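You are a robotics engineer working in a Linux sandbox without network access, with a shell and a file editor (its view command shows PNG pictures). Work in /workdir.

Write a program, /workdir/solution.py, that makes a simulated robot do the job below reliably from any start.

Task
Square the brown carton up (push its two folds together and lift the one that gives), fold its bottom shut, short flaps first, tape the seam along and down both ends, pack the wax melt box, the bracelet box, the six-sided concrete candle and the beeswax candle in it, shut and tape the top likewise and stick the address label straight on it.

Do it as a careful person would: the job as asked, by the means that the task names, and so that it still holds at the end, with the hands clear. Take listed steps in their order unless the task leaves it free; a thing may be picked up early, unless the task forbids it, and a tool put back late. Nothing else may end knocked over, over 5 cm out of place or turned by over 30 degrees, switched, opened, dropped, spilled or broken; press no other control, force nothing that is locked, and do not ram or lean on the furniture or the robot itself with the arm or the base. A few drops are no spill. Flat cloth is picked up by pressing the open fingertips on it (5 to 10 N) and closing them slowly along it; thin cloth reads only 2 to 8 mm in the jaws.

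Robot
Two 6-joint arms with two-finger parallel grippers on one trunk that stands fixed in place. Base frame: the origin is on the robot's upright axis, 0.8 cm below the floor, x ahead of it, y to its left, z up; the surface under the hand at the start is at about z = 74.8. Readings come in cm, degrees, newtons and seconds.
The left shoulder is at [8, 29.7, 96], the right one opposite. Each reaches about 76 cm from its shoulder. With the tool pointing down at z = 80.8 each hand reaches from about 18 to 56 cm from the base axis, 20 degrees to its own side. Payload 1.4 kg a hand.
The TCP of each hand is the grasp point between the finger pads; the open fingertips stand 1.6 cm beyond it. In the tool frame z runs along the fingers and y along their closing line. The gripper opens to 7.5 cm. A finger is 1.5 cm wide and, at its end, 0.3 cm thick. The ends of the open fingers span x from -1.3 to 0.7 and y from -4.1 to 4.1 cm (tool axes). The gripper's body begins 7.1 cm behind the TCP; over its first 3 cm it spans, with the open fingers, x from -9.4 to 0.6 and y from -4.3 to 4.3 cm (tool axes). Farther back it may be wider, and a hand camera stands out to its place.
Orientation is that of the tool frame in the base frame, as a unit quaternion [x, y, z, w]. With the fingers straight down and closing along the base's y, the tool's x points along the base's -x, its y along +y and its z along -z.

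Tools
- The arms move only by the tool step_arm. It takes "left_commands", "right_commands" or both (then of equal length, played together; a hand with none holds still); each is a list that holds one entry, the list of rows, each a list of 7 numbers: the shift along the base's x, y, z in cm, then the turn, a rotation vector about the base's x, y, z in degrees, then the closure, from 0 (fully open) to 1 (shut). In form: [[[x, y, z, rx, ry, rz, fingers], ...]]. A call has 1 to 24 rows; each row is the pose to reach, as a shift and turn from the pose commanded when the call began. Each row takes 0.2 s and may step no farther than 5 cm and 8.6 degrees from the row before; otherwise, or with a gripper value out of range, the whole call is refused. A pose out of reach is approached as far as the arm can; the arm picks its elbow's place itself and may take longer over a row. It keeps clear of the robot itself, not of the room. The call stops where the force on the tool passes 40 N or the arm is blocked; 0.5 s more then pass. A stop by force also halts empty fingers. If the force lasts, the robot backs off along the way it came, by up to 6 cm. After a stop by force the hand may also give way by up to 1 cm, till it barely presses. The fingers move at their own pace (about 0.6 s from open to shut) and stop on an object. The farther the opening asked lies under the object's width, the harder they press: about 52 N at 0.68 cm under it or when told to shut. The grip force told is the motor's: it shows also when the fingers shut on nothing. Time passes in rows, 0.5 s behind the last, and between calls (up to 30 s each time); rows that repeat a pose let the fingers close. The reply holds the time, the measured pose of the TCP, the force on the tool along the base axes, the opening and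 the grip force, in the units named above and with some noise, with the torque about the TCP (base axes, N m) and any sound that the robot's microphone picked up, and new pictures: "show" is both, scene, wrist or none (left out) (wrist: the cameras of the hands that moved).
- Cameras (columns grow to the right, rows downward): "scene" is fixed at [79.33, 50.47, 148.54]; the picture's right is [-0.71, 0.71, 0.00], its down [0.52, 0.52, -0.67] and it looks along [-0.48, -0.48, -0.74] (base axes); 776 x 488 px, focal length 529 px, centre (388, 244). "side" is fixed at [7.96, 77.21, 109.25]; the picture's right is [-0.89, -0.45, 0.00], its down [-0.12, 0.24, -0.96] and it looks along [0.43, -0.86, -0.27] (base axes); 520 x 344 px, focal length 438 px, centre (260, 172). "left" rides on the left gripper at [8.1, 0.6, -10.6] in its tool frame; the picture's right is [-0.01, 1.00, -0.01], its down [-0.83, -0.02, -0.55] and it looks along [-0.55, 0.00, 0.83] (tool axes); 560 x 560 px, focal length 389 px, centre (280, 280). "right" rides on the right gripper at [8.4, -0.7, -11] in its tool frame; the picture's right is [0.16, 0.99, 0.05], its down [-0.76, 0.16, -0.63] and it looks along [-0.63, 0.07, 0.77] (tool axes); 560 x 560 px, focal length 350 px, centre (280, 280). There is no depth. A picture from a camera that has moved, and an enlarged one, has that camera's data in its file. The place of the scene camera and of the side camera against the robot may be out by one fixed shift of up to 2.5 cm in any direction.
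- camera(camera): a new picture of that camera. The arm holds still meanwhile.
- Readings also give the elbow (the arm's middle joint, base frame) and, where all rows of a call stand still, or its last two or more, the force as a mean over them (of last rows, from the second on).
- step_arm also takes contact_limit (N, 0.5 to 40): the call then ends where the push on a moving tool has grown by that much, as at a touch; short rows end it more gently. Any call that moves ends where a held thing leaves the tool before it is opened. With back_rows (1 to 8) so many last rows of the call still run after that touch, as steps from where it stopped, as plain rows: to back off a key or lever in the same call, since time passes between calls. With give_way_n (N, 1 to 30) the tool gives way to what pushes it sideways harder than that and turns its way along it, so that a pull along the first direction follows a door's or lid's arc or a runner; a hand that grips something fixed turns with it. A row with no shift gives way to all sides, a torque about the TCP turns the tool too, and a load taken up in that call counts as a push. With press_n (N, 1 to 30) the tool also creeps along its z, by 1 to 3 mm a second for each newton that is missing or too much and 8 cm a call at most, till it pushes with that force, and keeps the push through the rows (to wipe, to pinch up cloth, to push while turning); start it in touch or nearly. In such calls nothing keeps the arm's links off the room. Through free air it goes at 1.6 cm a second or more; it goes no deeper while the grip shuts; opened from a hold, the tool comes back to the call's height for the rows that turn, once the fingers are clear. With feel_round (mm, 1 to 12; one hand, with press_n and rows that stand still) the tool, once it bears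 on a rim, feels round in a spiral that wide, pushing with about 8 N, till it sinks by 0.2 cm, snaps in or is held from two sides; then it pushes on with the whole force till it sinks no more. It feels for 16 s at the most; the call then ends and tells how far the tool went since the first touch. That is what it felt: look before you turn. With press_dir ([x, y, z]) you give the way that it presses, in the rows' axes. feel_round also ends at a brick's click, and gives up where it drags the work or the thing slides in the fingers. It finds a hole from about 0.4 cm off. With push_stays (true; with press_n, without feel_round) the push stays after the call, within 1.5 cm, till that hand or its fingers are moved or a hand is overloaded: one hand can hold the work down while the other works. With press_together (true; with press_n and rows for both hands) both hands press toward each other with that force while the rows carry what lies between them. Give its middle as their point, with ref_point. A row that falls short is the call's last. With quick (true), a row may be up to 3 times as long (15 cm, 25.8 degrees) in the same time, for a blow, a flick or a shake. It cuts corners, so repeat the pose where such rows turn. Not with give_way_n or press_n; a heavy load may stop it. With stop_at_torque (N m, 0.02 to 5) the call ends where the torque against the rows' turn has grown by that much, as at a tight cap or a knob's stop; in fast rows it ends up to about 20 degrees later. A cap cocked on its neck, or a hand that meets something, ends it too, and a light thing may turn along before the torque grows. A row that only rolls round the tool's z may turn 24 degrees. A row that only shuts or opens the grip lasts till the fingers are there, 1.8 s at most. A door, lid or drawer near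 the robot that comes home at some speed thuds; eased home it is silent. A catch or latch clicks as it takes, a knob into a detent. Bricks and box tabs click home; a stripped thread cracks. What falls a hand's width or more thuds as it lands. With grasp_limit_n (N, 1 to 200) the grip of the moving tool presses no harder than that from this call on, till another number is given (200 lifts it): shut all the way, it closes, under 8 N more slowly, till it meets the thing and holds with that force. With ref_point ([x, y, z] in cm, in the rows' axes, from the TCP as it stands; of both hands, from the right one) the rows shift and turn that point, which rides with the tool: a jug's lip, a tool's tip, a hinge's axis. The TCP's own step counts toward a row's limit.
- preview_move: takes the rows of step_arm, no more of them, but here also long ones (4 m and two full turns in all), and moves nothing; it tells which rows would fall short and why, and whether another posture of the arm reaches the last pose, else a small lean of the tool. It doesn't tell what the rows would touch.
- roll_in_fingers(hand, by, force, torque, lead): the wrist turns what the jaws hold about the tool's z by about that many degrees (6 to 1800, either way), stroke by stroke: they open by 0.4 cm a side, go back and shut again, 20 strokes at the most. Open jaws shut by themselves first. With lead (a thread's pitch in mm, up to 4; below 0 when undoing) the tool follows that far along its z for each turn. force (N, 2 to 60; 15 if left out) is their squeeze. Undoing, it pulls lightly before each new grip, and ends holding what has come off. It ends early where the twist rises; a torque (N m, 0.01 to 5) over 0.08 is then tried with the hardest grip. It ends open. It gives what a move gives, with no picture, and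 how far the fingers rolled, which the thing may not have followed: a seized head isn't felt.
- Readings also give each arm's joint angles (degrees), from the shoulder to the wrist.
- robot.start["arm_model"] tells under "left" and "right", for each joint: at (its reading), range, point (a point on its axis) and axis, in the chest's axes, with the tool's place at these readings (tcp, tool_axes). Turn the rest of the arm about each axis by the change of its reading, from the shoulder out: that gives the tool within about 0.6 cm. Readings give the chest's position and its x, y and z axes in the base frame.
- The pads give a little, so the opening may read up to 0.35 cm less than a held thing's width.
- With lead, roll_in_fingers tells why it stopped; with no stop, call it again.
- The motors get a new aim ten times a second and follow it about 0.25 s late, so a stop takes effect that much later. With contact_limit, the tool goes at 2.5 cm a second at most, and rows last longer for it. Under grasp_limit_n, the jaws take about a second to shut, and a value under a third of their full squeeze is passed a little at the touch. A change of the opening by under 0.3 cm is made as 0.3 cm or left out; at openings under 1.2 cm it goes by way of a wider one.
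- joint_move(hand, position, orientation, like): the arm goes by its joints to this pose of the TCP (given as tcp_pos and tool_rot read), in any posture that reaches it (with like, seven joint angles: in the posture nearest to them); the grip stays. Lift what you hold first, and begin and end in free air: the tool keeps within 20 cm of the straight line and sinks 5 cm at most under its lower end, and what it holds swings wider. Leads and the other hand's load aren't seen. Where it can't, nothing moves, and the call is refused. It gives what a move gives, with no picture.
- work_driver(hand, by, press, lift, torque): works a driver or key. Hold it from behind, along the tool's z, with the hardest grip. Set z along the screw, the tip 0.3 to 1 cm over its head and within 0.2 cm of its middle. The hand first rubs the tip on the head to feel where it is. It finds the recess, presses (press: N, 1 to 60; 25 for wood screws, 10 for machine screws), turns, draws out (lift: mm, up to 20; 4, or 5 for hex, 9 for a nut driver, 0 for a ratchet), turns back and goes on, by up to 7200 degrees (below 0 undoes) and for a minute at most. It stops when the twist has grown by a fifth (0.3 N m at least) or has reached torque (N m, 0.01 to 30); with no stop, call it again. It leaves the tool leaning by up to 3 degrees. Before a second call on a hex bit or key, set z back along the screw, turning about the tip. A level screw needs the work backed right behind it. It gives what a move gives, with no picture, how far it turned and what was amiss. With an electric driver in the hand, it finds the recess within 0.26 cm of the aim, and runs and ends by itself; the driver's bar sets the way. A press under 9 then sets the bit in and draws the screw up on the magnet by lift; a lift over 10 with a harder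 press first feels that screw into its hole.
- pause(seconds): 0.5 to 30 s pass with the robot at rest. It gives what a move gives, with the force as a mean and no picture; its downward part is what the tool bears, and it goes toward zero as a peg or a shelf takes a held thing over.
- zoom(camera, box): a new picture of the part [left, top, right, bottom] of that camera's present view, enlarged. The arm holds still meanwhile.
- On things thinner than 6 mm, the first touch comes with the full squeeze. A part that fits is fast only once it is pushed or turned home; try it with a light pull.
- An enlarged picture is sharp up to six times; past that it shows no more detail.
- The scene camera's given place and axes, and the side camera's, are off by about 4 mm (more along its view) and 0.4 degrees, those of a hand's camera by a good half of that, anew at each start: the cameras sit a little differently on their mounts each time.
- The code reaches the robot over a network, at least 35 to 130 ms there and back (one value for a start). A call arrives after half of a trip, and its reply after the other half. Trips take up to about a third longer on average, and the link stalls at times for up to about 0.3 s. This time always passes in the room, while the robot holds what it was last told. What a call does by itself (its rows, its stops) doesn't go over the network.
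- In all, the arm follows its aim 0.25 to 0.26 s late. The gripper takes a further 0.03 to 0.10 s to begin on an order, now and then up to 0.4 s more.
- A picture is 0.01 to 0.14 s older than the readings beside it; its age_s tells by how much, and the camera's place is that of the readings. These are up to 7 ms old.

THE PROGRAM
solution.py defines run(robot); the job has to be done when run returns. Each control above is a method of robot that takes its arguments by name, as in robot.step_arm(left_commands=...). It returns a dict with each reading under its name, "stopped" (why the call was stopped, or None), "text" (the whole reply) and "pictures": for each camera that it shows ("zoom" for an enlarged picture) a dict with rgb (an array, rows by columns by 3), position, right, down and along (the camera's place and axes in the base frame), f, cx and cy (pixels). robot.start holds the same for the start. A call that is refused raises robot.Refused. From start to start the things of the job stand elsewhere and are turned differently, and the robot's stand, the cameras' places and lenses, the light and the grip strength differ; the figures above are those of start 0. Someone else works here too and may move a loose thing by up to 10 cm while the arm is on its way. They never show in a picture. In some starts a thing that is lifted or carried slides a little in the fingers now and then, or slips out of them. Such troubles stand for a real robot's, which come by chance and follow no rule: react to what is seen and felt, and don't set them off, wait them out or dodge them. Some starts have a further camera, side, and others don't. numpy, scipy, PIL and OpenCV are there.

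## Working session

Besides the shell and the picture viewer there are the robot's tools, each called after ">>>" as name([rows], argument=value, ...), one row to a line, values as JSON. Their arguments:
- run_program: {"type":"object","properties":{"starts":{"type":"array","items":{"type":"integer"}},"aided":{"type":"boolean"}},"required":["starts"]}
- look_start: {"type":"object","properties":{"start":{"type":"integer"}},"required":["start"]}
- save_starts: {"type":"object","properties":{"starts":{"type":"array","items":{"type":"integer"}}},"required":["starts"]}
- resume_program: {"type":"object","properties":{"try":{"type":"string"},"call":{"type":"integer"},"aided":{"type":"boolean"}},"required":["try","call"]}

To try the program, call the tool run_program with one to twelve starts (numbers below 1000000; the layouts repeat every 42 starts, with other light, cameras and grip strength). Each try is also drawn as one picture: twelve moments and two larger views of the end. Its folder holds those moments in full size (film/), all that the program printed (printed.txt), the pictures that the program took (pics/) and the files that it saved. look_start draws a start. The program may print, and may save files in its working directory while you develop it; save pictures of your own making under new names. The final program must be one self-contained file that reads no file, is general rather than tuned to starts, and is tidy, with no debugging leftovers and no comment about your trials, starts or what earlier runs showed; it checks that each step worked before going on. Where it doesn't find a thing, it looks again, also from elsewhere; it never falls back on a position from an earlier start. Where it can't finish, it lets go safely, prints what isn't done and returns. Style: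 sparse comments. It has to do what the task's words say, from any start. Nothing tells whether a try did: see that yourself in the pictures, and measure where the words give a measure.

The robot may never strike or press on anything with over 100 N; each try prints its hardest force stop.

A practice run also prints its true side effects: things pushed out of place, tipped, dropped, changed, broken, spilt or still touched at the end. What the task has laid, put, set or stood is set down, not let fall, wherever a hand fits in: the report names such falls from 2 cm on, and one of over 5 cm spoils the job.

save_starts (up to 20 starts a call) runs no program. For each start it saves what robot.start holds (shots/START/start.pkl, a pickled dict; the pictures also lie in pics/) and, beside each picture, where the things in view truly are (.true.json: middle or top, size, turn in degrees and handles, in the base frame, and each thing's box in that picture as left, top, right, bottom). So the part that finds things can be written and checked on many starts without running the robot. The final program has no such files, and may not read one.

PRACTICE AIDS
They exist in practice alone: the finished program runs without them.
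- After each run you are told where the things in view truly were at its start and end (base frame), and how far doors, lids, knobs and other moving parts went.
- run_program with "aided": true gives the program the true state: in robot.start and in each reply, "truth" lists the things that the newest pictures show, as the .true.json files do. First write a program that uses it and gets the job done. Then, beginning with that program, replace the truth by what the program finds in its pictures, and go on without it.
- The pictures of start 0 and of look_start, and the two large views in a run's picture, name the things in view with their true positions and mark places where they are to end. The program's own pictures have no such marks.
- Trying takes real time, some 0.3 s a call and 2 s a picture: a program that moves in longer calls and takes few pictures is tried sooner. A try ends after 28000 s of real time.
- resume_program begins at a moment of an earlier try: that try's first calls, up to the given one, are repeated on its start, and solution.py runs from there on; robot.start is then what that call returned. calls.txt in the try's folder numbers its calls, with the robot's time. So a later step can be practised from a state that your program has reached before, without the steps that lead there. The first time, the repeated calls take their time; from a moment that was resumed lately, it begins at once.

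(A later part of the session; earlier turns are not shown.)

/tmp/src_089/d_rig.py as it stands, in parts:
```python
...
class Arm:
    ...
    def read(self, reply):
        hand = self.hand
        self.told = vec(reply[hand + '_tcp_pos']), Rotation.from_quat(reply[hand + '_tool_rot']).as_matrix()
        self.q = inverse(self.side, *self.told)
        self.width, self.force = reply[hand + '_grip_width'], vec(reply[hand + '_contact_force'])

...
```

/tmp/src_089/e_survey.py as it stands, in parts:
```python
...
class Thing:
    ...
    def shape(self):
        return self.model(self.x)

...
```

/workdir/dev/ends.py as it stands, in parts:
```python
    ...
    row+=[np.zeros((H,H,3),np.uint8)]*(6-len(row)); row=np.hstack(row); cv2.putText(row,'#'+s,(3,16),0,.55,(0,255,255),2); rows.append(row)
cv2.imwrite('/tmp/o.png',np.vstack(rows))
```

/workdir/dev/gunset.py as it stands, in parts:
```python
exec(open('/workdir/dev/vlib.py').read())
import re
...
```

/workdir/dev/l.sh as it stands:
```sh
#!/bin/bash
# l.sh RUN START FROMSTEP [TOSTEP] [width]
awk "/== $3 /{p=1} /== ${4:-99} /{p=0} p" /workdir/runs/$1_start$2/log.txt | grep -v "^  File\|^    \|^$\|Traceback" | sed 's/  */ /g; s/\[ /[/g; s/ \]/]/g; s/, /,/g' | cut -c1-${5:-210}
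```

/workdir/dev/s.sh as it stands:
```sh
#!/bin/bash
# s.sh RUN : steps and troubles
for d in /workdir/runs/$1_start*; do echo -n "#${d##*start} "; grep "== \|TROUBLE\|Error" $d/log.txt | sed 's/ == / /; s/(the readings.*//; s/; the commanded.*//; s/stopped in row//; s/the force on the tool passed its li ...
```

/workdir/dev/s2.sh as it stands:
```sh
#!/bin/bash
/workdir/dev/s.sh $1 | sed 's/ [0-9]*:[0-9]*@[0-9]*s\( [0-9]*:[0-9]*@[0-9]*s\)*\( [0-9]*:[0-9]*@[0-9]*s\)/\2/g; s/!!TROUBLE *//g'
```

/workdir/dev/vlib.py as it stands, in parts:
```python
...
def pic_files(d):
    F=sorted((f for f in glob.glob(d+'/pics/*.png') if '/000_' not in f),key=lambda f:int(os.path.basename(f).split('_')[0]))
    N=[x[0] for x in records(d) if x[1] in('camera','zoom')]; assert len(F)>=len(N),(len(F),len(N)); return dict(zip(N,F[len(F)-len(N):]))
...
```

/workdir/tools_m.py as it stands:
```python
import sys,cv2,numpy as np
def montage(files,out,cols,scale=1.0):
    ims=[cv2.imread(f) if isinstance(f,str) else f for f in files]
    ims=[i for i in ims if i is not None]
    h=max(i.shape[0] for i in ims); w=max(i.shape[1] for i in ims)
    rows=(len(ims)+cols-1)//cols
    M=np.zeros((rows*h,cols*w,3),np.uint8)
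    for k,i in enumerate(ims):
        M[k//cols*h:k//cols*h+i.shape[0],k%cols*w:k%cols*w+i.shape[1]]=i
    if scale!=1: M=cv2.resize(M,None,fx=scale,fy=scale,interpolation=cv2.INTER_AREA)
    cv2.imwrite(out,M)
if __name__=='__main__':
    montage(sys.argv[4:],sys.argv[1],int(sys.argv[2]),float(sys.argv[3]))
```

```bash
cd /workdir; dev/s2.sh 091 | cut -c1-500; dev/l.sh 091 140 5 6 230 | grep -v "look:" | sed -E 's/ T[-0-9,]+ *$//' | head -70
```

```text
#121 17:602@1216s 
#122 17:603@1194s 
#124 14:513@1025s [552 1100s the tape did not run off in one piece] [576 1140s 14 (left hand):  43 N ] 17:706@1403s 
#135 17:618@1176s 
#138 17:593@1192s 
#139 17:600@1227s 
#140 5:251@493s [282 578s the carton is not standing as it should] [288 590s the carton is not standing as it should] [293 600s the carton is not standing as it should] [298 611s the carton is not standing as it should] [303 621s the carton is not standing as it should] [308 632s the carton is not standing as it should] 
#141 1:41@78s [72 127s 4 (right hand): the held thing left the tool] 13:484@958s [493 974s 6 (right hand): the held thing left the tool] 17:609@1200s 
#142 17:654@1327s 
#143 17:616@1208s [625 1220s 6 (right hand): the held thing left the tool] 
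#144 17:672@1312s 
#145 5:172@338s [211 426s the long flaps are not shut] 17:625@1236s 
251 493s == 5 fold_long_flaps
251 493s site [46. -3. 74.61 30.] flaw 0.1 cost 0.2 [31. 11. 30.] [51. 43. 11. 28. 29. 20. 16. 15. 16. 16. 13. 8. 11.]
252 498s stand_by:797 L[6. 54.7 100.8] F[0 3 3] w0.00 m15 C[31.2,0.3,87.5] y-94 t90 w89/91 B92,92,-6,1
253 501s carry:1751 R[46.9 -2.7 102.7] F[-11 -3 -5] w4.99 m7 C[31.2,0.3,87.5] y-94 t90 w89/91 B92,92,-6,1
254 503s carry:1752 R[46.8 -0.2 96.6] F[3 0 2] w4.99 m24 C[31.2,0.3,87.5] y-94 t90 w89/91 B92,92,-6,1
255 506s take:1201 R[47. -0.1 96.6] F[8 3 6] w0.28 m24 C[31.6,0.3,87.5] y-93 t90 w88/92 B92,92,-6,2
256 511s carry:1755 R[50.5 -8.9 96.5] F[1 1 3] w0.28 m23 C[41.6,4.0,87.5] y-148 t90 w88/92 B92,92,-6,0
257 512s carry:1757 R[50.5 -8.9 96.5] F[-1 0 1] w0.28 m51 C[41.6,4.0,87.5] y-148 t90 w88/92 B92,92,-6,0
258 513s release:1212 R[50.5 -8.9 96.5] F[-1 0 0] w4.00 m51 C[41.6,4.0,87.5] y-148 t90 w88/92 B92,92,-6,0
259 515s carry:1759 R[48.6 -10.1 102.6] F[1 1 -3] w4.00 m38 C[41.6,4.0,87.5] y-148 t90 w88/92 B92,92,-6,0
264 522s watch 0.43 [45.6 -2.7 74.6 31.7 88.3 -6.2 92.5 -0.1 91.9 0.] ERR[0.2 -0.1 -0.1] -0 C[41.6,4.0,87.5] y-148 t90 w88/92 B92,92,-6,0
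264 522s watch 0.43 [45.6 -2.7 74.6 31.7 88.3 -6.2 92.5 -0.1 91.9 0.] ERR[0.2 -0.1 -0.1] -0 C[41.6,4.0,87.5] y-148 t90 w88/92 B92,92,-6,0
264 522s watch 0.43 [45.6 -2.7 74.6 31.7 88.3 -6.2 92.5 -0.1 91.9 0.] ERR[0.2 -0.1 -0.1] -0 C[41.6,4.0,87.5] y-148 t90 w88/92 B92,92,-6,0
265 535s stand_by:797 L[6.1 55.1 101.] F[1 3 4] w0.00 m18 C[41.6,4.0,87.5] y-148 t90 w88/92 B92,92,-6,0
266 538s crease_long_flap:1768 R[39.9 3.9 102.8] F[0 0 2] w4.99 m22 C[41.6,4.0,87.5] y-148 t90 w88/92 B92,92,-6,0
267 540s crease_long_flap:1769 R[42.1 4.6 96.7] F[0 1 3] w4.99 m47 C[41.6,4.0,87.5] y-148 t90 w88/92 B92,92,-6,0
268 542s crease_long_flap:1770 R[42.2 4.7 96.6] F[-4 -2 0] w0.28 m47 C[41.5,4.1,87.5] y-148 t90 w88/92 B92,92,-6,0
270 550s crease_long_flap:1773 R[43.4 3.3 96.4] F[4 2 0] w0.28 m44 C[41.6,4.4,87.6] y-147 t90 w87/93 B92,92,27,0
271 551s crease_long_flap:1774 R[43.4 3. 96.1] F[-1 -1 -3] w3.97 m59 C[41.6,4.5,87.5] y-147 t90 w87/93 B92,92,20,0
272 552s crease_long_flap:1775 R[41.8 -0.2 101.3] F[1 2 -3] w3.97 m50 C[41.6,4.5,87.5] y-147 t90 w87/93 B92,92,20,0
273 557s plough_right_flap:1789 L[36.9 4.6 91.2] F[0 -1 4] w6.79 m9 C[41.6,4.5,87.5] y-147 t90 w87/93 B92,92,20,0
274 559s plough_right_flap:1790 L[38.1 2.1 91.] F[-3 2 1] w6.79 m15 C[41.8,4.0,87.5] y-146 t90 w87/93 B92,92,20,0
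275 562s plough_right_flap:1791 R[47.3 -14.6 98.6] F[-7 0 -2] w0.00 m17 C[41.8,4.0,87.5] y-146 t90 w87/93 B92,92,20,0
276 565s plough_right_flap:1792 R[45.7 -9.7 97.7] F[10 -6 4] w0.00 m24 C[41.8,4.6,87.5] y-148 t89 w91/89 B92,92,20,15
277 570s plough_right_flap:1793 R[43.2 -7.7 93.] F[-4 3 11] w0.00 m42 C[42.3,3.9,87.5] y-147 t90 w-/92 B92,92,20,90
278 571s plough_right_flap:1794 L[36.9 5.1 92.5] F[3 -3 -1] w6.79 m9 C[42.3,3.9,87.5] y-147 t90 w-/92 B92,92,20,90
279 576s plough_right_flap:1795 R[44. -7.7 92.7] F[1 -2 26] w0.00 m8 C[42.0,4.9,87.5] y-147 t90 w-/90 B92,92,20,90
282 578s watch 0.27 [46.5 -1.9 74.6 33.4 90.5 20.8 97.9 98.3 87.8 0.] ERR[0.2 -0.4 -0.1] 0 C[42.0,4.9,87.5] y-147 t90 w90/90 B92,92,20,90
282 578s watch 0.34 [40.8 -5.4 74.6 32.6 89.1 20.2 83.1 108.4 94.7 0.] ERR[-5.3 -3.8 -0.1] -0 C[42.0,4.9,87.5] y-147 t90 w90/90 B92,92,20,90
282 578s watch 0.34 [40.7 -5.3 74.6 32.1 90. 21.1 103. 93.2 90.4 0.] ERR[-5.3 -3.7 -0.1] -1 C[42.0,4.9,87.5] y-147 t90 w90/90 B92,92,20,90
282 578s !!TROUBLE the carton is not standing as it should
283 586s withdraw:2362 R[41.3 -10.4 95.6] F[8 3 2] w0.00 m7 C[40.6,4.2,87.5] y-145 t90 w87/93 B91,91,20,53
288 590s watch 0.4 [44.8 -2.5 74.6 34.6 86.6 21.3 92.5 73.4 90.6 0.] ERR[0.2 -0.2 -0.1] -0 C[40.6,4.2,87.5] y-145 t90 w87/93 B91,91,20,53
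288 590s watch 0.4 [44.8 -2.5 74.6 34.6 86.6 21.4 92.8 73.6 90.6 0.] ERR[0.2 -0.2 -0.1] -0 C[40.6,4.2,87.5] y-145 t90 w87/93 B91,91,20,53
288 590s watch 0.4 [44.8 -2.5 74.6 34.6 86.7 21.4 92.5 73.6 90.6 0.] ERR[0.2 -0.2 -0.1] -0 C[40.6,4.2,87.5] y-145 t90 w87/93 B91,91,20,53
288 590s !!TROUBLE the carton is not standing as it should
293 600s watch 0.38 [45.1 -2.5 74.6 34.9 87.1 19.6 92.7 78.4 90.3 0.] ERR[0.4 -0.2 -0.1] -0 C[40.6,4.2,87.5] y-145 t90 w87/93 B91,91,20,53
293 600s watch 0.39 [45.2 -2.4 74.6 34.7 87.4 19.6 93.8 80.3 90.9 0.] ERR[0.5 -0.1 -0.1] -0 C[40.6,4.2,87.5] y-145 t90 w87/93 B91,91,20,53
293 600s watch 0.38 [45. -2.6 74.6 35. 86.9 19.5 91.3 78. 89.6 0.] ERR[0.3 -0.3 -0.1] -0 C[40.6,4.2,87.5] y-145 t90 w87/93 B91,91,20,53
293 600s !!TROUBLE the carton is not standing as it should
298 611s watch 0.38 [45. -2.5 74.6 34.6 87.5 20.6 96.9 73.3 91.6 0.] ERR[0.4 -0.2 -0.1] -0 C[40.6,4.2,87.5] y-145 t90 w87/93 B91,91,20,53
298 611s watch 0.38 [45. -2.5 74.6 34.6 87.4 20.7 97.1 73.3 91.4 0.] ERR[0.3 -0.2 -0.1] -0 C[40.6,4.2,87.5] y-145 t90 w87/93 B91,91,20,53
298 611s watch 0.38 [45. -2.5 74.6 34.6 87.4 20.8 97.2 73.3 91.7 0.] ERR[0.3 -0.2 -0.1] -0 C[40.6,4.2,87.5] y-145 t90 w87/93 B91,91,20,53
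298 611s !!TROUBLE the carton is not standing as it should
303 621s watch 0.37 [44.9 -2.5 74.6 34.5 87. 21.3 95. 64.5 91.1 0.] ERR[0.3 -0.1 -0.1] -1 C[40.6,4.2,87.5] y-145 t90 w87/93 B91,91,20,53
303 621s watch 0.39 [44.8 -2.5 74.6 34.5 86.9 20.7 92.7 32.7 88.6 0.] ERR[0.2 -0.2 -0.1] -1 C[40.6,4.2,87.5] y-145 t90 w87/93 B91,91,20,53
303 621s watch 0.38 [45. -2.4 74.6 34.3 87.5 20. 87.5 54.8 90.9 0.] ERR[0.3 -0.1 -0.1] -1 C[40.6,4.2,87.5] y-145 t90 w87/93 B91,91,20,53
303 621s !!TROUBLE the carton is not standing as it should
308 632s watch 0.37 [45. -2.3 74.6 34.9 87.4 19.7 93. 54.1 90.4 0.] ERR[0.3 -0.1 -0.1] -0 C[40.6,4.2,87.5] y-145 t90 w87/93 B91,91,20,53
308 632s watch 0.36 [45. -2.3 74.6 35. 87.4 19.6 92.8 54. 90.3 0.] ERR[0.3 -0.1 -0.1] -0 C[40.6,4.2,87.5] y-145 t90 w87/93 B91,91,20,53
308 632s watch 0.37 [45.1 -2.3 74.6 34.9 87.5 19.7 93.4 54.1 90.5 0.] ERR[0.3 -0. -0.1] -0 C[40.6,4.2,87.5] y-145 t90 w87/93 B91,91,20,53
308 632s !!TROUBLE the carton is not standing as it should
<run_path>.Failed: the carton is not standing as it should
310 646s stand_by:797 L[5.8 55.2 101.] F[0 3 2] w6.79 m18 C[40.6,4.2,87.5] y-145 t90 w87/93 B91,91,20,53
311 650s stand_by:797 R[27.8 -42.8 101.] F[4 0 2] w0.00 m21 C[40.6,4.2,87.5] y-145 t90 w-/93 B-,91,-,53
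```

```bash
cd /workdir && cat src/y_run.py
```

```text
# ---------------------------------------------------------------- the job

ATTEMPTS = 6


class Job(Packer):
    STEPS = (('survey', 'finding the things'),
             ('make_room', 'making room for the carton'),
             ('square', 'squaring the carton'),
             ('stand', 'standing it bottom up'),
             ('fold_short_flaps', 'folding the short bottom flaps'),
             ('fold_long_flaps', 'folding the long bottom flaps'),
             ('take_gun', 'taking the tape gun'),
             ('tape', 'taping the bottom'),
             ('turn_over', 'turning the carton over'),
             ('open_top', 'opening its top'),
             ('pack', 'packing the goods'),
             ('fold_top_short_flaps', 'folding the short top flaps'),
             ('fold_long_flaps', 'folding the long top flaps'),
             ('take_gun', 'taking the tape gun again'),
             ('tape', 'taping the top'),
             ('label', 'sticking the label on'),
             ('smooth_label', 'smoothing the label down'),
             ('put_gun_back', 'putting the tape gun back'))

    def withdraw(self, arm):
        p, R = arm.pose()
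        back, up, ahead, aside = grid((0, 3, 6), (3, 6, 9, 12), (-3, 0, 3), (-3, 0, 3, 6, 9))
        shifts = np.c_[ahead, aside * arm.side, up] - np.outer(back, R[:, 2])
        q = arm.joints(p + shifts[:, None] * vec(.5, 1)[:, None], R, ZERO)
        cost = norm(shifts - 7 * Z + 3 * R[:, 2], axis=1) / 5 + 4 * lack(self.rig.other(arm).distance(*arm.balls(q)).min(1), 10)
        best, _ = self.rig.choose({arm: q}, cost)
        self.rig.move({arm: [arm.to(p + fraction * shifts[best], R, by=ZERO) for fraction in (0, .5, 1)]}, 1.5)

    def note_slip(self, thing):
        arm, carton = thing.held, self.carton
        carried = arm.point(arm.load.mean(0)) - corners(thing.shape).mean(0)
        self.release(thing, thing.x[:4] + np.r_[carried[:2], 0, 0], 4)
        thing.upset = True
        if thing in self.goods and carton.model is standing_carton and carton.holds(thing.middle):
            thing.packed = carton.slot_of(thing.x)

    def back_off(self, *arms):
        """Frees the hands after a mishap."""
        for thing in self.things:
            if thing.held and (thing is self.carton or thing.held.width < thing.span - 1):
                self.note_slip(thing)
        for arm in sorted(arms, key=lambda arm: -arm.point()[2]):
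            if self.rig.gap(arm, arm.q) < 2.5:
                with suppress(Failed):
                    self.withdraw(arm)
        for thing in self.things:
            if thing.held:
                self.put(thing, thing.x, thing.grasp)

    def recover(self, step):
        if step == 'take_gun':
            return self.back_off(self.right)
        self.back_off(*self.rig.arms)
        if step in ('survey', 'make_room', 'put_gun_back'):
            return
        if self.carton.model is lying_carton:
            self.watch_tube()
        elif self.carton.model is tumbling_carton:
            self.watch_tumbling()
        elif step == 'tape':
            self.prepare_to_tape_again()
        else:
            self.watch(*self.rig.arms)

    def do(self, step):
        self.rig.body_margin = 0
        for attempt in range(ATTEMPTS):
            self.rig.attempt = min(attempt, 3)
            try:
                if attempt:
                    self.recover(step)
                return getattr(self, step)()
            except self.rig.troubles as trouble:
                log('!!TROUBLE', trouble)
                if attempt == ATTEMPTS - 1:
                    raise

    def give_up(self):
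        for action in (partial(self.back_off, *self.rig.arms), *(partial(self.rig.stand_by, arm) for arm in self.rig.arms)):
            try:
                action()
            except self.rig.troubles as trouble:
                print('The hands may not be clear:', trouble)


def run(robot):
    job = Job(robot)
    for done, (step, _) in enumerate(job.STEPS):
        try:
            job.do(step)
        except job.rig.troubles as trouble:
            job.give_up()
            print(f'Stopped because {trouble}. Not done:', ', '.join(words for _, words in job.STEPS[done:]))
            return
    print('The carton is packed, taped and labelled.')
```

```bash
cd /workdir && sed -n 60,140p dev/vlib.py; cat src/b_vis.py; grep -h " watch " runs/091_start140/log.txt | awk '{printf "%s:%s ",$1,$4}'
```

```text
        n,tool,k,x=s.L.pop(0); DEV['n']=n
        for t in x.get('truth',[]): DEV['truth'][t['name']]=t; DEV['seen'][t['name']]=n
        return {**r,'pictures':{name:{**x['pictures'][name],'rgb':cv2.imread(pic_files(s.d)[n])[...,::-1].copy()}}}
    def camera(s,camera): return s.picture(camera)
    def zoom(s,**k): return s.picture('zoom')
def fake_job(**k):
    f=Fake(**k); j=Job(f); f.rig=j.rig; return j
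def job_at(d,step):
    file=glob.glob(f'{d}/ck_{step}_*')[0]; f=Fake(d=d,after=int(os.path.basename(file).split('_')[2])); j=load_job(file,f); f.rig=j.rig; return j
def views_at(d,step,calls):
    """The job as of a checkpoint, and the views of the given picture calls."""
    j=job_at(d,step); V=[]; R=records(d)
    for c in calls:
        for n,tool,k,x in R:
            if n<c:
                for a in j.rig.arms:
                    if a.hand+'_tcp_pos' in x: a.read(x)
        j.rig.robot.L=[x for x in R if x[0]>=c]; n,tool,k,x=j.rig.robot.L[0]
        V.append(j.rig.scene(vec(45,0,80),20) if tool=='zoom' else j.rig.view(getattr(j,k['camera'])))
    return j,V


# ---------------------------------------------------------------- shapes
# A shape is a list of convex prisms, each given as its two rings of corners.

def prism(ring, rise):
    return np.stack([ring, ring + rise])


def block(corner, a, b, c):
    return prism(vec(corner, corner + a, corner + a + b, corner + b), c)


def cuboid(x0, x1, y0, y1, z0, z1):
    return block(vec(x0, y0, z0), (x1 - x0) * X, (y1 - y0) * Y, (z1 - z0) * Z)


def column(x, y, radius, z0, z1, sides=20):
    return prism(vec(x, y, z0) + radius * toward(np.arange(sides) * 360 / sides), (z1 - z0) * Z)


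def placed(shape, origin, R):
    return [solid @ R.T + origin for solid in shape]


def planes(solid):
    """Outward normals and offsets of the side faces, then of both ends."""
    low, high = solid
    sides = np.roll(low, -1, 0) - low
    end = np.cross(sides[0], sides[1])
    normals = unit(np.vstack([np.cross(sides, high - low), end, end]))
    anchors = np.vstack([low, low[0], high[0]])
    normals *= np.sign(dot(normals, anchors - solid.mean((0, 1))))[:, None]
    return normals, dot(normals, anchors)


def hidden(points, eye, shape):
    rays = eye - points
    covered = np.zeros(len(points), bool)
    for solid in shape:
        normals, offsets = planes(solid)
        rate = rays @ normals.T + 1e-12
        t = (offsets - .02 - points @ normals.T) / rate
        covered |= np.where(rate < 0, t, 0).max(1) < np.where(rate > 0, t, 1).min(1)
    return covered


def clearance(centres, radii, shape, most=4.):
    """The gap between each set of spheres and a shape, as far as it is under the most."""
    gaps = np.full(centres.shape[:-1], most + 9)
    for solid in shape:
        low, high = solid.min((0, 1)), solid.max((0, 1))
        near = (abs(centres - (low + high) / 2) - (high - low) / 2).max(-1) < radii + most
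        if near.any():
            normals, offsets = planes(solid)
            beyond = centres[near] @ normals.T - offsets
            side, end = beyond[:, :-2].max(1), beyond[:, -2:].max(1)
            gaps[near] = np.minimum(gaps[near], np.where(np.minimum(side, end) > 0, np.hypot(side, end), beyond.max(1)))
    return np.minimum((gaps - radii).min(-1), most)


def corners(shape):
    return np.vstack([solid.reshape(-1, 3) for solid in shape])


def outline(shape, eye, spacing, screens=()):
    """Samples on the edges seen from the eye, as corner, corner and fraction between them."""
    pairs, base = [], 0
    for solid in shape:
        n = solid.shape[1]
        normals, offsets = planes(solid)
        seen = normals @ eye > offsets
        sides, before = seen[:n], np.roll(seen[:n], 1)
        k = base + np.arange(n)
        ring = np.c_[k, np.roll(k, -1)]
        pairs.append(ring[sides | seen[n + 1]] + n)
        if norm(solid[1, 0] - solid[0, 0]) > .1:
            pairs += [ring[sides | seen[n]], np.c_[k, k + n][sides ^ before if n > 8 else sides | before]]
        base += 2 * n
    i, j = np.vstack(pairs).T
    V = corners(shape)
    counts = np.round(norm(V[i] - V[j], axis=1) / spacing + .1).astype(int)
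    t = np.concatenate([(np.arange(n) + .5) / max(n, 1) for n in counts])[:, None]
    i, j = np.repeat(i, counts), np.repeat(j, counts)
    keep = ~hidden(V[i] + t * (V[j] - V[i]), eye, [*shape, *screens])
    return i[keep], j[keep], t[keep]


# ---------------------------------------------------------------- pictures

BINS = 16
Fit = namedtuple('Fit', 'evidence x places')


def edge_maps(rgb):
    """Strength (0 to 1) of straight edges at each pixel, for each direction."""
    r, g, b = cv2.split(cv2.GaussianBlur(np.log(rgb.astype(np.float32) + 12), (0, 0), .8))
    image = cv2.merge([(r + g + b) / 3, 1.5 * (r - g), g - b])
    dx, dy = (cv2.Sobel(image, -1, *order, scale=1 / 8) for order in ((1, 0), (0, 1)))
    v, u = np.mgrid[-5:6, -5:6]
    maps = []
    for angle in np.arange(BINS) * 180 / BINS:
        c, s = float(cos(angle)), float(sin(angle))
        line = np.maximum(0, 1 - abs(v * c - u * s)) * (abs(u * c + v * s) < 5.6)
        across = cv2.filter2D(dy * c - dx * s, -1, line / line.sum())
        sharp = across * (across - cv2.GaussianBlur(across, (0, 0), 2.5))
        maps.append(cv2.transform(sharp, np.ones((1, 3), np.float32)))
    maps = np.maximum(maps, 0)
    grain = 8 * float(np.median(maps[:, ::8, ::8])) + 3e-5
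    peak = cv2.dilate(maps.max(0), np.ones((3, 3)))
    return maps / (.93 * peak + .07 * cv2.dilate(peak, np.ones((9, 9))) + grain)


def twisted(place, twist):
    return place[0] + twist[:3], turn(twist[3:]) @ place[1]


class View:
    """A picture with its camera's place, which is uncertain by a twist (shift, turn) of the given spread."""

    def __init__(self, picture, place, spread, balls):
        self.rgb, self.f = picture['rgb'], picture['f']
        self.centre = vec(picture['cx'], picture['cy']) - .5
        self.spread, self.blurred = spread, {}
        self.put(place)
        free = np.zeros(self.rgb.shape[:2], np.uint8)
        free[3:-3, 3:-3] = 1
        for centres, radii in balls:
            for d, radius in zip((centres - self.eye) @ self.R, radii):
                if d[2] > radius / 2 + .5:
                    u, v = np.clip(self.centre + self.f * d[:2] / d[2], -9999, 9999).astype(int)
                    cv2.circle(free, (int(u), int(v)), int(self.f * radius / d[2]), 0, -1)
        self.free = free > 0
        self.edges = np.uint8(255 * edge_maps(self.rgb)) * free

    def put(self, place):
        self.place = self.eye, self.R = place

    def twist(self, twist):
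        self.eye, self.R = twisted(self.place, twist)

    def project(self, points):
        d = (points - self.eye) @ self.R
        return self.centre + self.f * d[..., :2] / np.maximum(d[..., 2:], 1)

    def scale(self, point):
        return self.f / max(norm(point - self.eye), 1)

    def index(self, pixels):
        rows, columns = self.rgb.shape[:2]
        return (np.clip(pixels[..., 1] + .5, 0, rows - 1).astype(int),
                np.clip(pixels[..., 0] + .5, 0, columns - 1).astype(int))

    def strokes(self, points, directions):
        """Pixel, normal and direction bin of short pieces of edge."""
        pixels = self.project(points)
        angle = heading(self.project(points + .1 * unit(directions)) - pixels)
        return pixels, toward(angle + 90)[..., :2], np.round(angle * BINS / 180).astype(int) % BINS

    def samples(self, shape, screens=(), pixels=9):
        spacing = max(pixels / self.scale(shape[0].mean((0, 1))), .4)
        return outline(shape, self.eye, spacing, screens)

    def rough_support(self, shape, shifts, step):
        """Tolerant edge evidence for the shape under each of many shifts."""
        V = corners(shape)
        if not self.free[self.index(self.project(V[::3] + shifts[::7, None]))].any():
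            return np.zeros(len(shifts))
        i, j, t = self.samples(shape, pixels=14)
        points = V[i] + t * (V[j] - V[i])
        bins = self.strokes(points, V[j] - V[i])[2]
        cell = int(np.clip(step * self.scale(V.mean(0)) / 3 + 1, 2, 6))
        if cell not in self.blurred:
            size = (3 * cell - 1 | 1,) * 2
            maps = vec([cv2.blur(cv2.dilate(e, np.ones(size)), size)[::cell, ::cell] for e in self.edges]) / 255
            self.blurred[cell] = np.float16((maps - .7 * maps.mean(0) - .1) * self.free[::cell, ::cell])
        rows, columns = self.index(self.project(points + shifts[:, None]) + (cell - 1) / 2)
        return self.blurred[cell][bins, rows // cell, columns // cell].sum(1, float)

    def support(self, shape, screens=()):
        """Edge strength found on each visible piece of the shape's outline."""
        i, j, t = self.samples(shape, screens)
        V = corners(shape)
        pixels, normals, bins = self.strokes(V[i] + t * (V[j] - V[i]), V[j] - V[i])
        near = pixels[:, None] + normals[:, None] * np.linspace(-1.2, 1.2, 3)[:, None]
        return self.edges[(bins[:, None], *self.index(near))].max(1, initial=0)[self.free[self.index(pixels)]] / 255

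    def pulls(self, V, dV, samples, window):
        """Weighted equations that draw an outline to the edges within about window cm of it."""
        i, j, t = samples
        points = V[i] + t * (V[j] - V[i])
        pixels, normals, bins = self.strokes(points, V[j] - V[i])
        scale = self.scale(V.mean(0))
        width = max(window * scale, 1.3)
        steps = np.arange(-int(2.5 * width), int(2.5 * width) + 1)
        near = self.index(pixels[:, None] + normals[:, None] * steps[:, None])
        votes = (self.edges[(bins[:, None], *near)] / 255) ** 2 * np.exp(-.5 * (steps / width) ** 2)
        mass = votes.sum(1) + 1e-9
        offset = votes @ steps / mass
        weight = np.sqrt(mass / (mass + .4) * self.free[self.index(pixels)]) / np.hypot(.25 * scale, width)
        slope = np.stack([dot(self.project(points + .01 * e) - pixels, normals) * 100 for e in np.eye(3)], -1)
        by_shape = dot(dV[:, i] + t * (dV[:, j] - dV[:, i]), slope).T
        by_twist = -np.c_[slope, np.radians(np.cross(points - self.eye, slope))]
        return by_shape * weight[:, None], by_twist * weight[:, None], offset * weight


def evidence(shape, views, screens=(), unseen=0.):
    """Mean edge strength on the outline, drawn toward a set value where little of it is in view."""
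    support = np.concatenate([view.support(shape, screens) for view in views])
    return (support.sum() + 10 * unseen) / (len(support) + 10)


def search(model, guess, reach, yaws, views, step=1., count=4):
    """The best few placements (x, y and yaw) of a model within reach of the guess."""
    tiles = np.ceil(np.broadcast_to(reach, 2) / 7).astype(int)
    half = reach / tiles
    shifts = vec([(x, y, 0) for x in np.arange(-half[0], half[0], step) for y in np.arange(-half[1], half[1], step)])
    found = []
    for tile in np.ndindex(*tiles):
        for yaw in yaws:
            x = vec(guess)
            x[:2] += (2 * vec(tile) + 1 - tiles) * half + step / 2
            x[3] += yaw
            shape = model(x)
            scores = sum(view.rough_support(shape, shifts, step) for view in views)
            x[:3] += shifts[scores.argmax()]
            found.append((scores.max(), x))
    for view in views:
        view.blurred.clear()
    best = []
    for _, x in sorted(found, key=lambda item: -item[0]):
        if len(best) < count and all(norm(x[:2] - other[:2]) > 2 * step or abs(x[3] - other[3]) > 25 for other in best):
            best.append(x)
    return best


def fit(model, guess, spread, views, window=1., screens=(), slack=1.):
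    """Refines a model's parameters together with the places of the cameras."""
    free = np.diag(vec(spread))[np.flatnonzero(spread)]
    n = len(free)
    state = np.zeros(n + 6 * len(views))
    for width in np.geomspace(window, .1, 5):
        x = guess + state[:n] @ free
        shape = model(x)
        V = corners(shape)
        dV = vec([100 * (corners(model(x + .01 * d)) - V) for d in free]).reshape(n, len(V), 3)
        samples = [view.samples(shape, screens) for view in views]
        for _ in range(3):
            H, g = np.eye(len(state)), -state
            for k, view in enumerate(views):
                by_shape, by_twist, offsets = view.pulls(V, dV, samples[k], width)
                J = np.zeros((len(offsets), len(state)))
                J[:, :n], J[:, n + 6 * k:n + 6 * k + 6] = by_shape, by_twist * view.spread * slack
                H, g = H + J.T @ J, g + J.T @ offsets
            change = np.linalg.solve(H, g)
            state += change
            V = V + np.tensordot(change[:n], dV, 1)
            for view, twist in zip(views, state[n:].reshape(-1, 6)):
                view.twist(view.spread * slack * twist)
    x = guess + state[:n] @ free
    result = Fit(evidence(model(x), views, screens), x, [(view.eye, view.R) for view in views])
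    for view in views:
        view.put(view.place)
    return result


def best_fit(model, guesses, spread, views, **options):
    return max((fit(model, x, spread, views, **options) for x in guesses), key=lambda found: found.evidence)
227:0.5 239:0.47 250:0.48 264:0.43 264:0.43 264:0.43 282:0.27 282:0.34 282:0.34 288:0.4 288:0.4 288:0.4 293:0.38 293:0.39 293:0.38 298:0.38 298:0.38 298:0.38 303:0.37 303:0.39 303:0.38 308:0.37 308:0.36 308:0.37 
```

```bash
cd /workdir && cat > /tmp/p.py <<'E'
exec(open('/workdir/dev/vlib.py').read())
d='runs/091_start140'
P=pic_files(d)
ks=[k for k in P if 259<k<290]
print(ks)
ims=[]
for k in ks:
    im=cv2.imread(P[k]); im=cv2.resize(im,(480,480*im.shape[0]//im.shape[1])); cv2.putText(im,str(k),(5,25),0,.8,(0,255,255),2); ims.append(im)
montage(ims,'/tmp/o.png',3)
E
python3 /tmp/p.py
```

```text
[261, 263, 264, 281, 282, 285, 287, 288]
```

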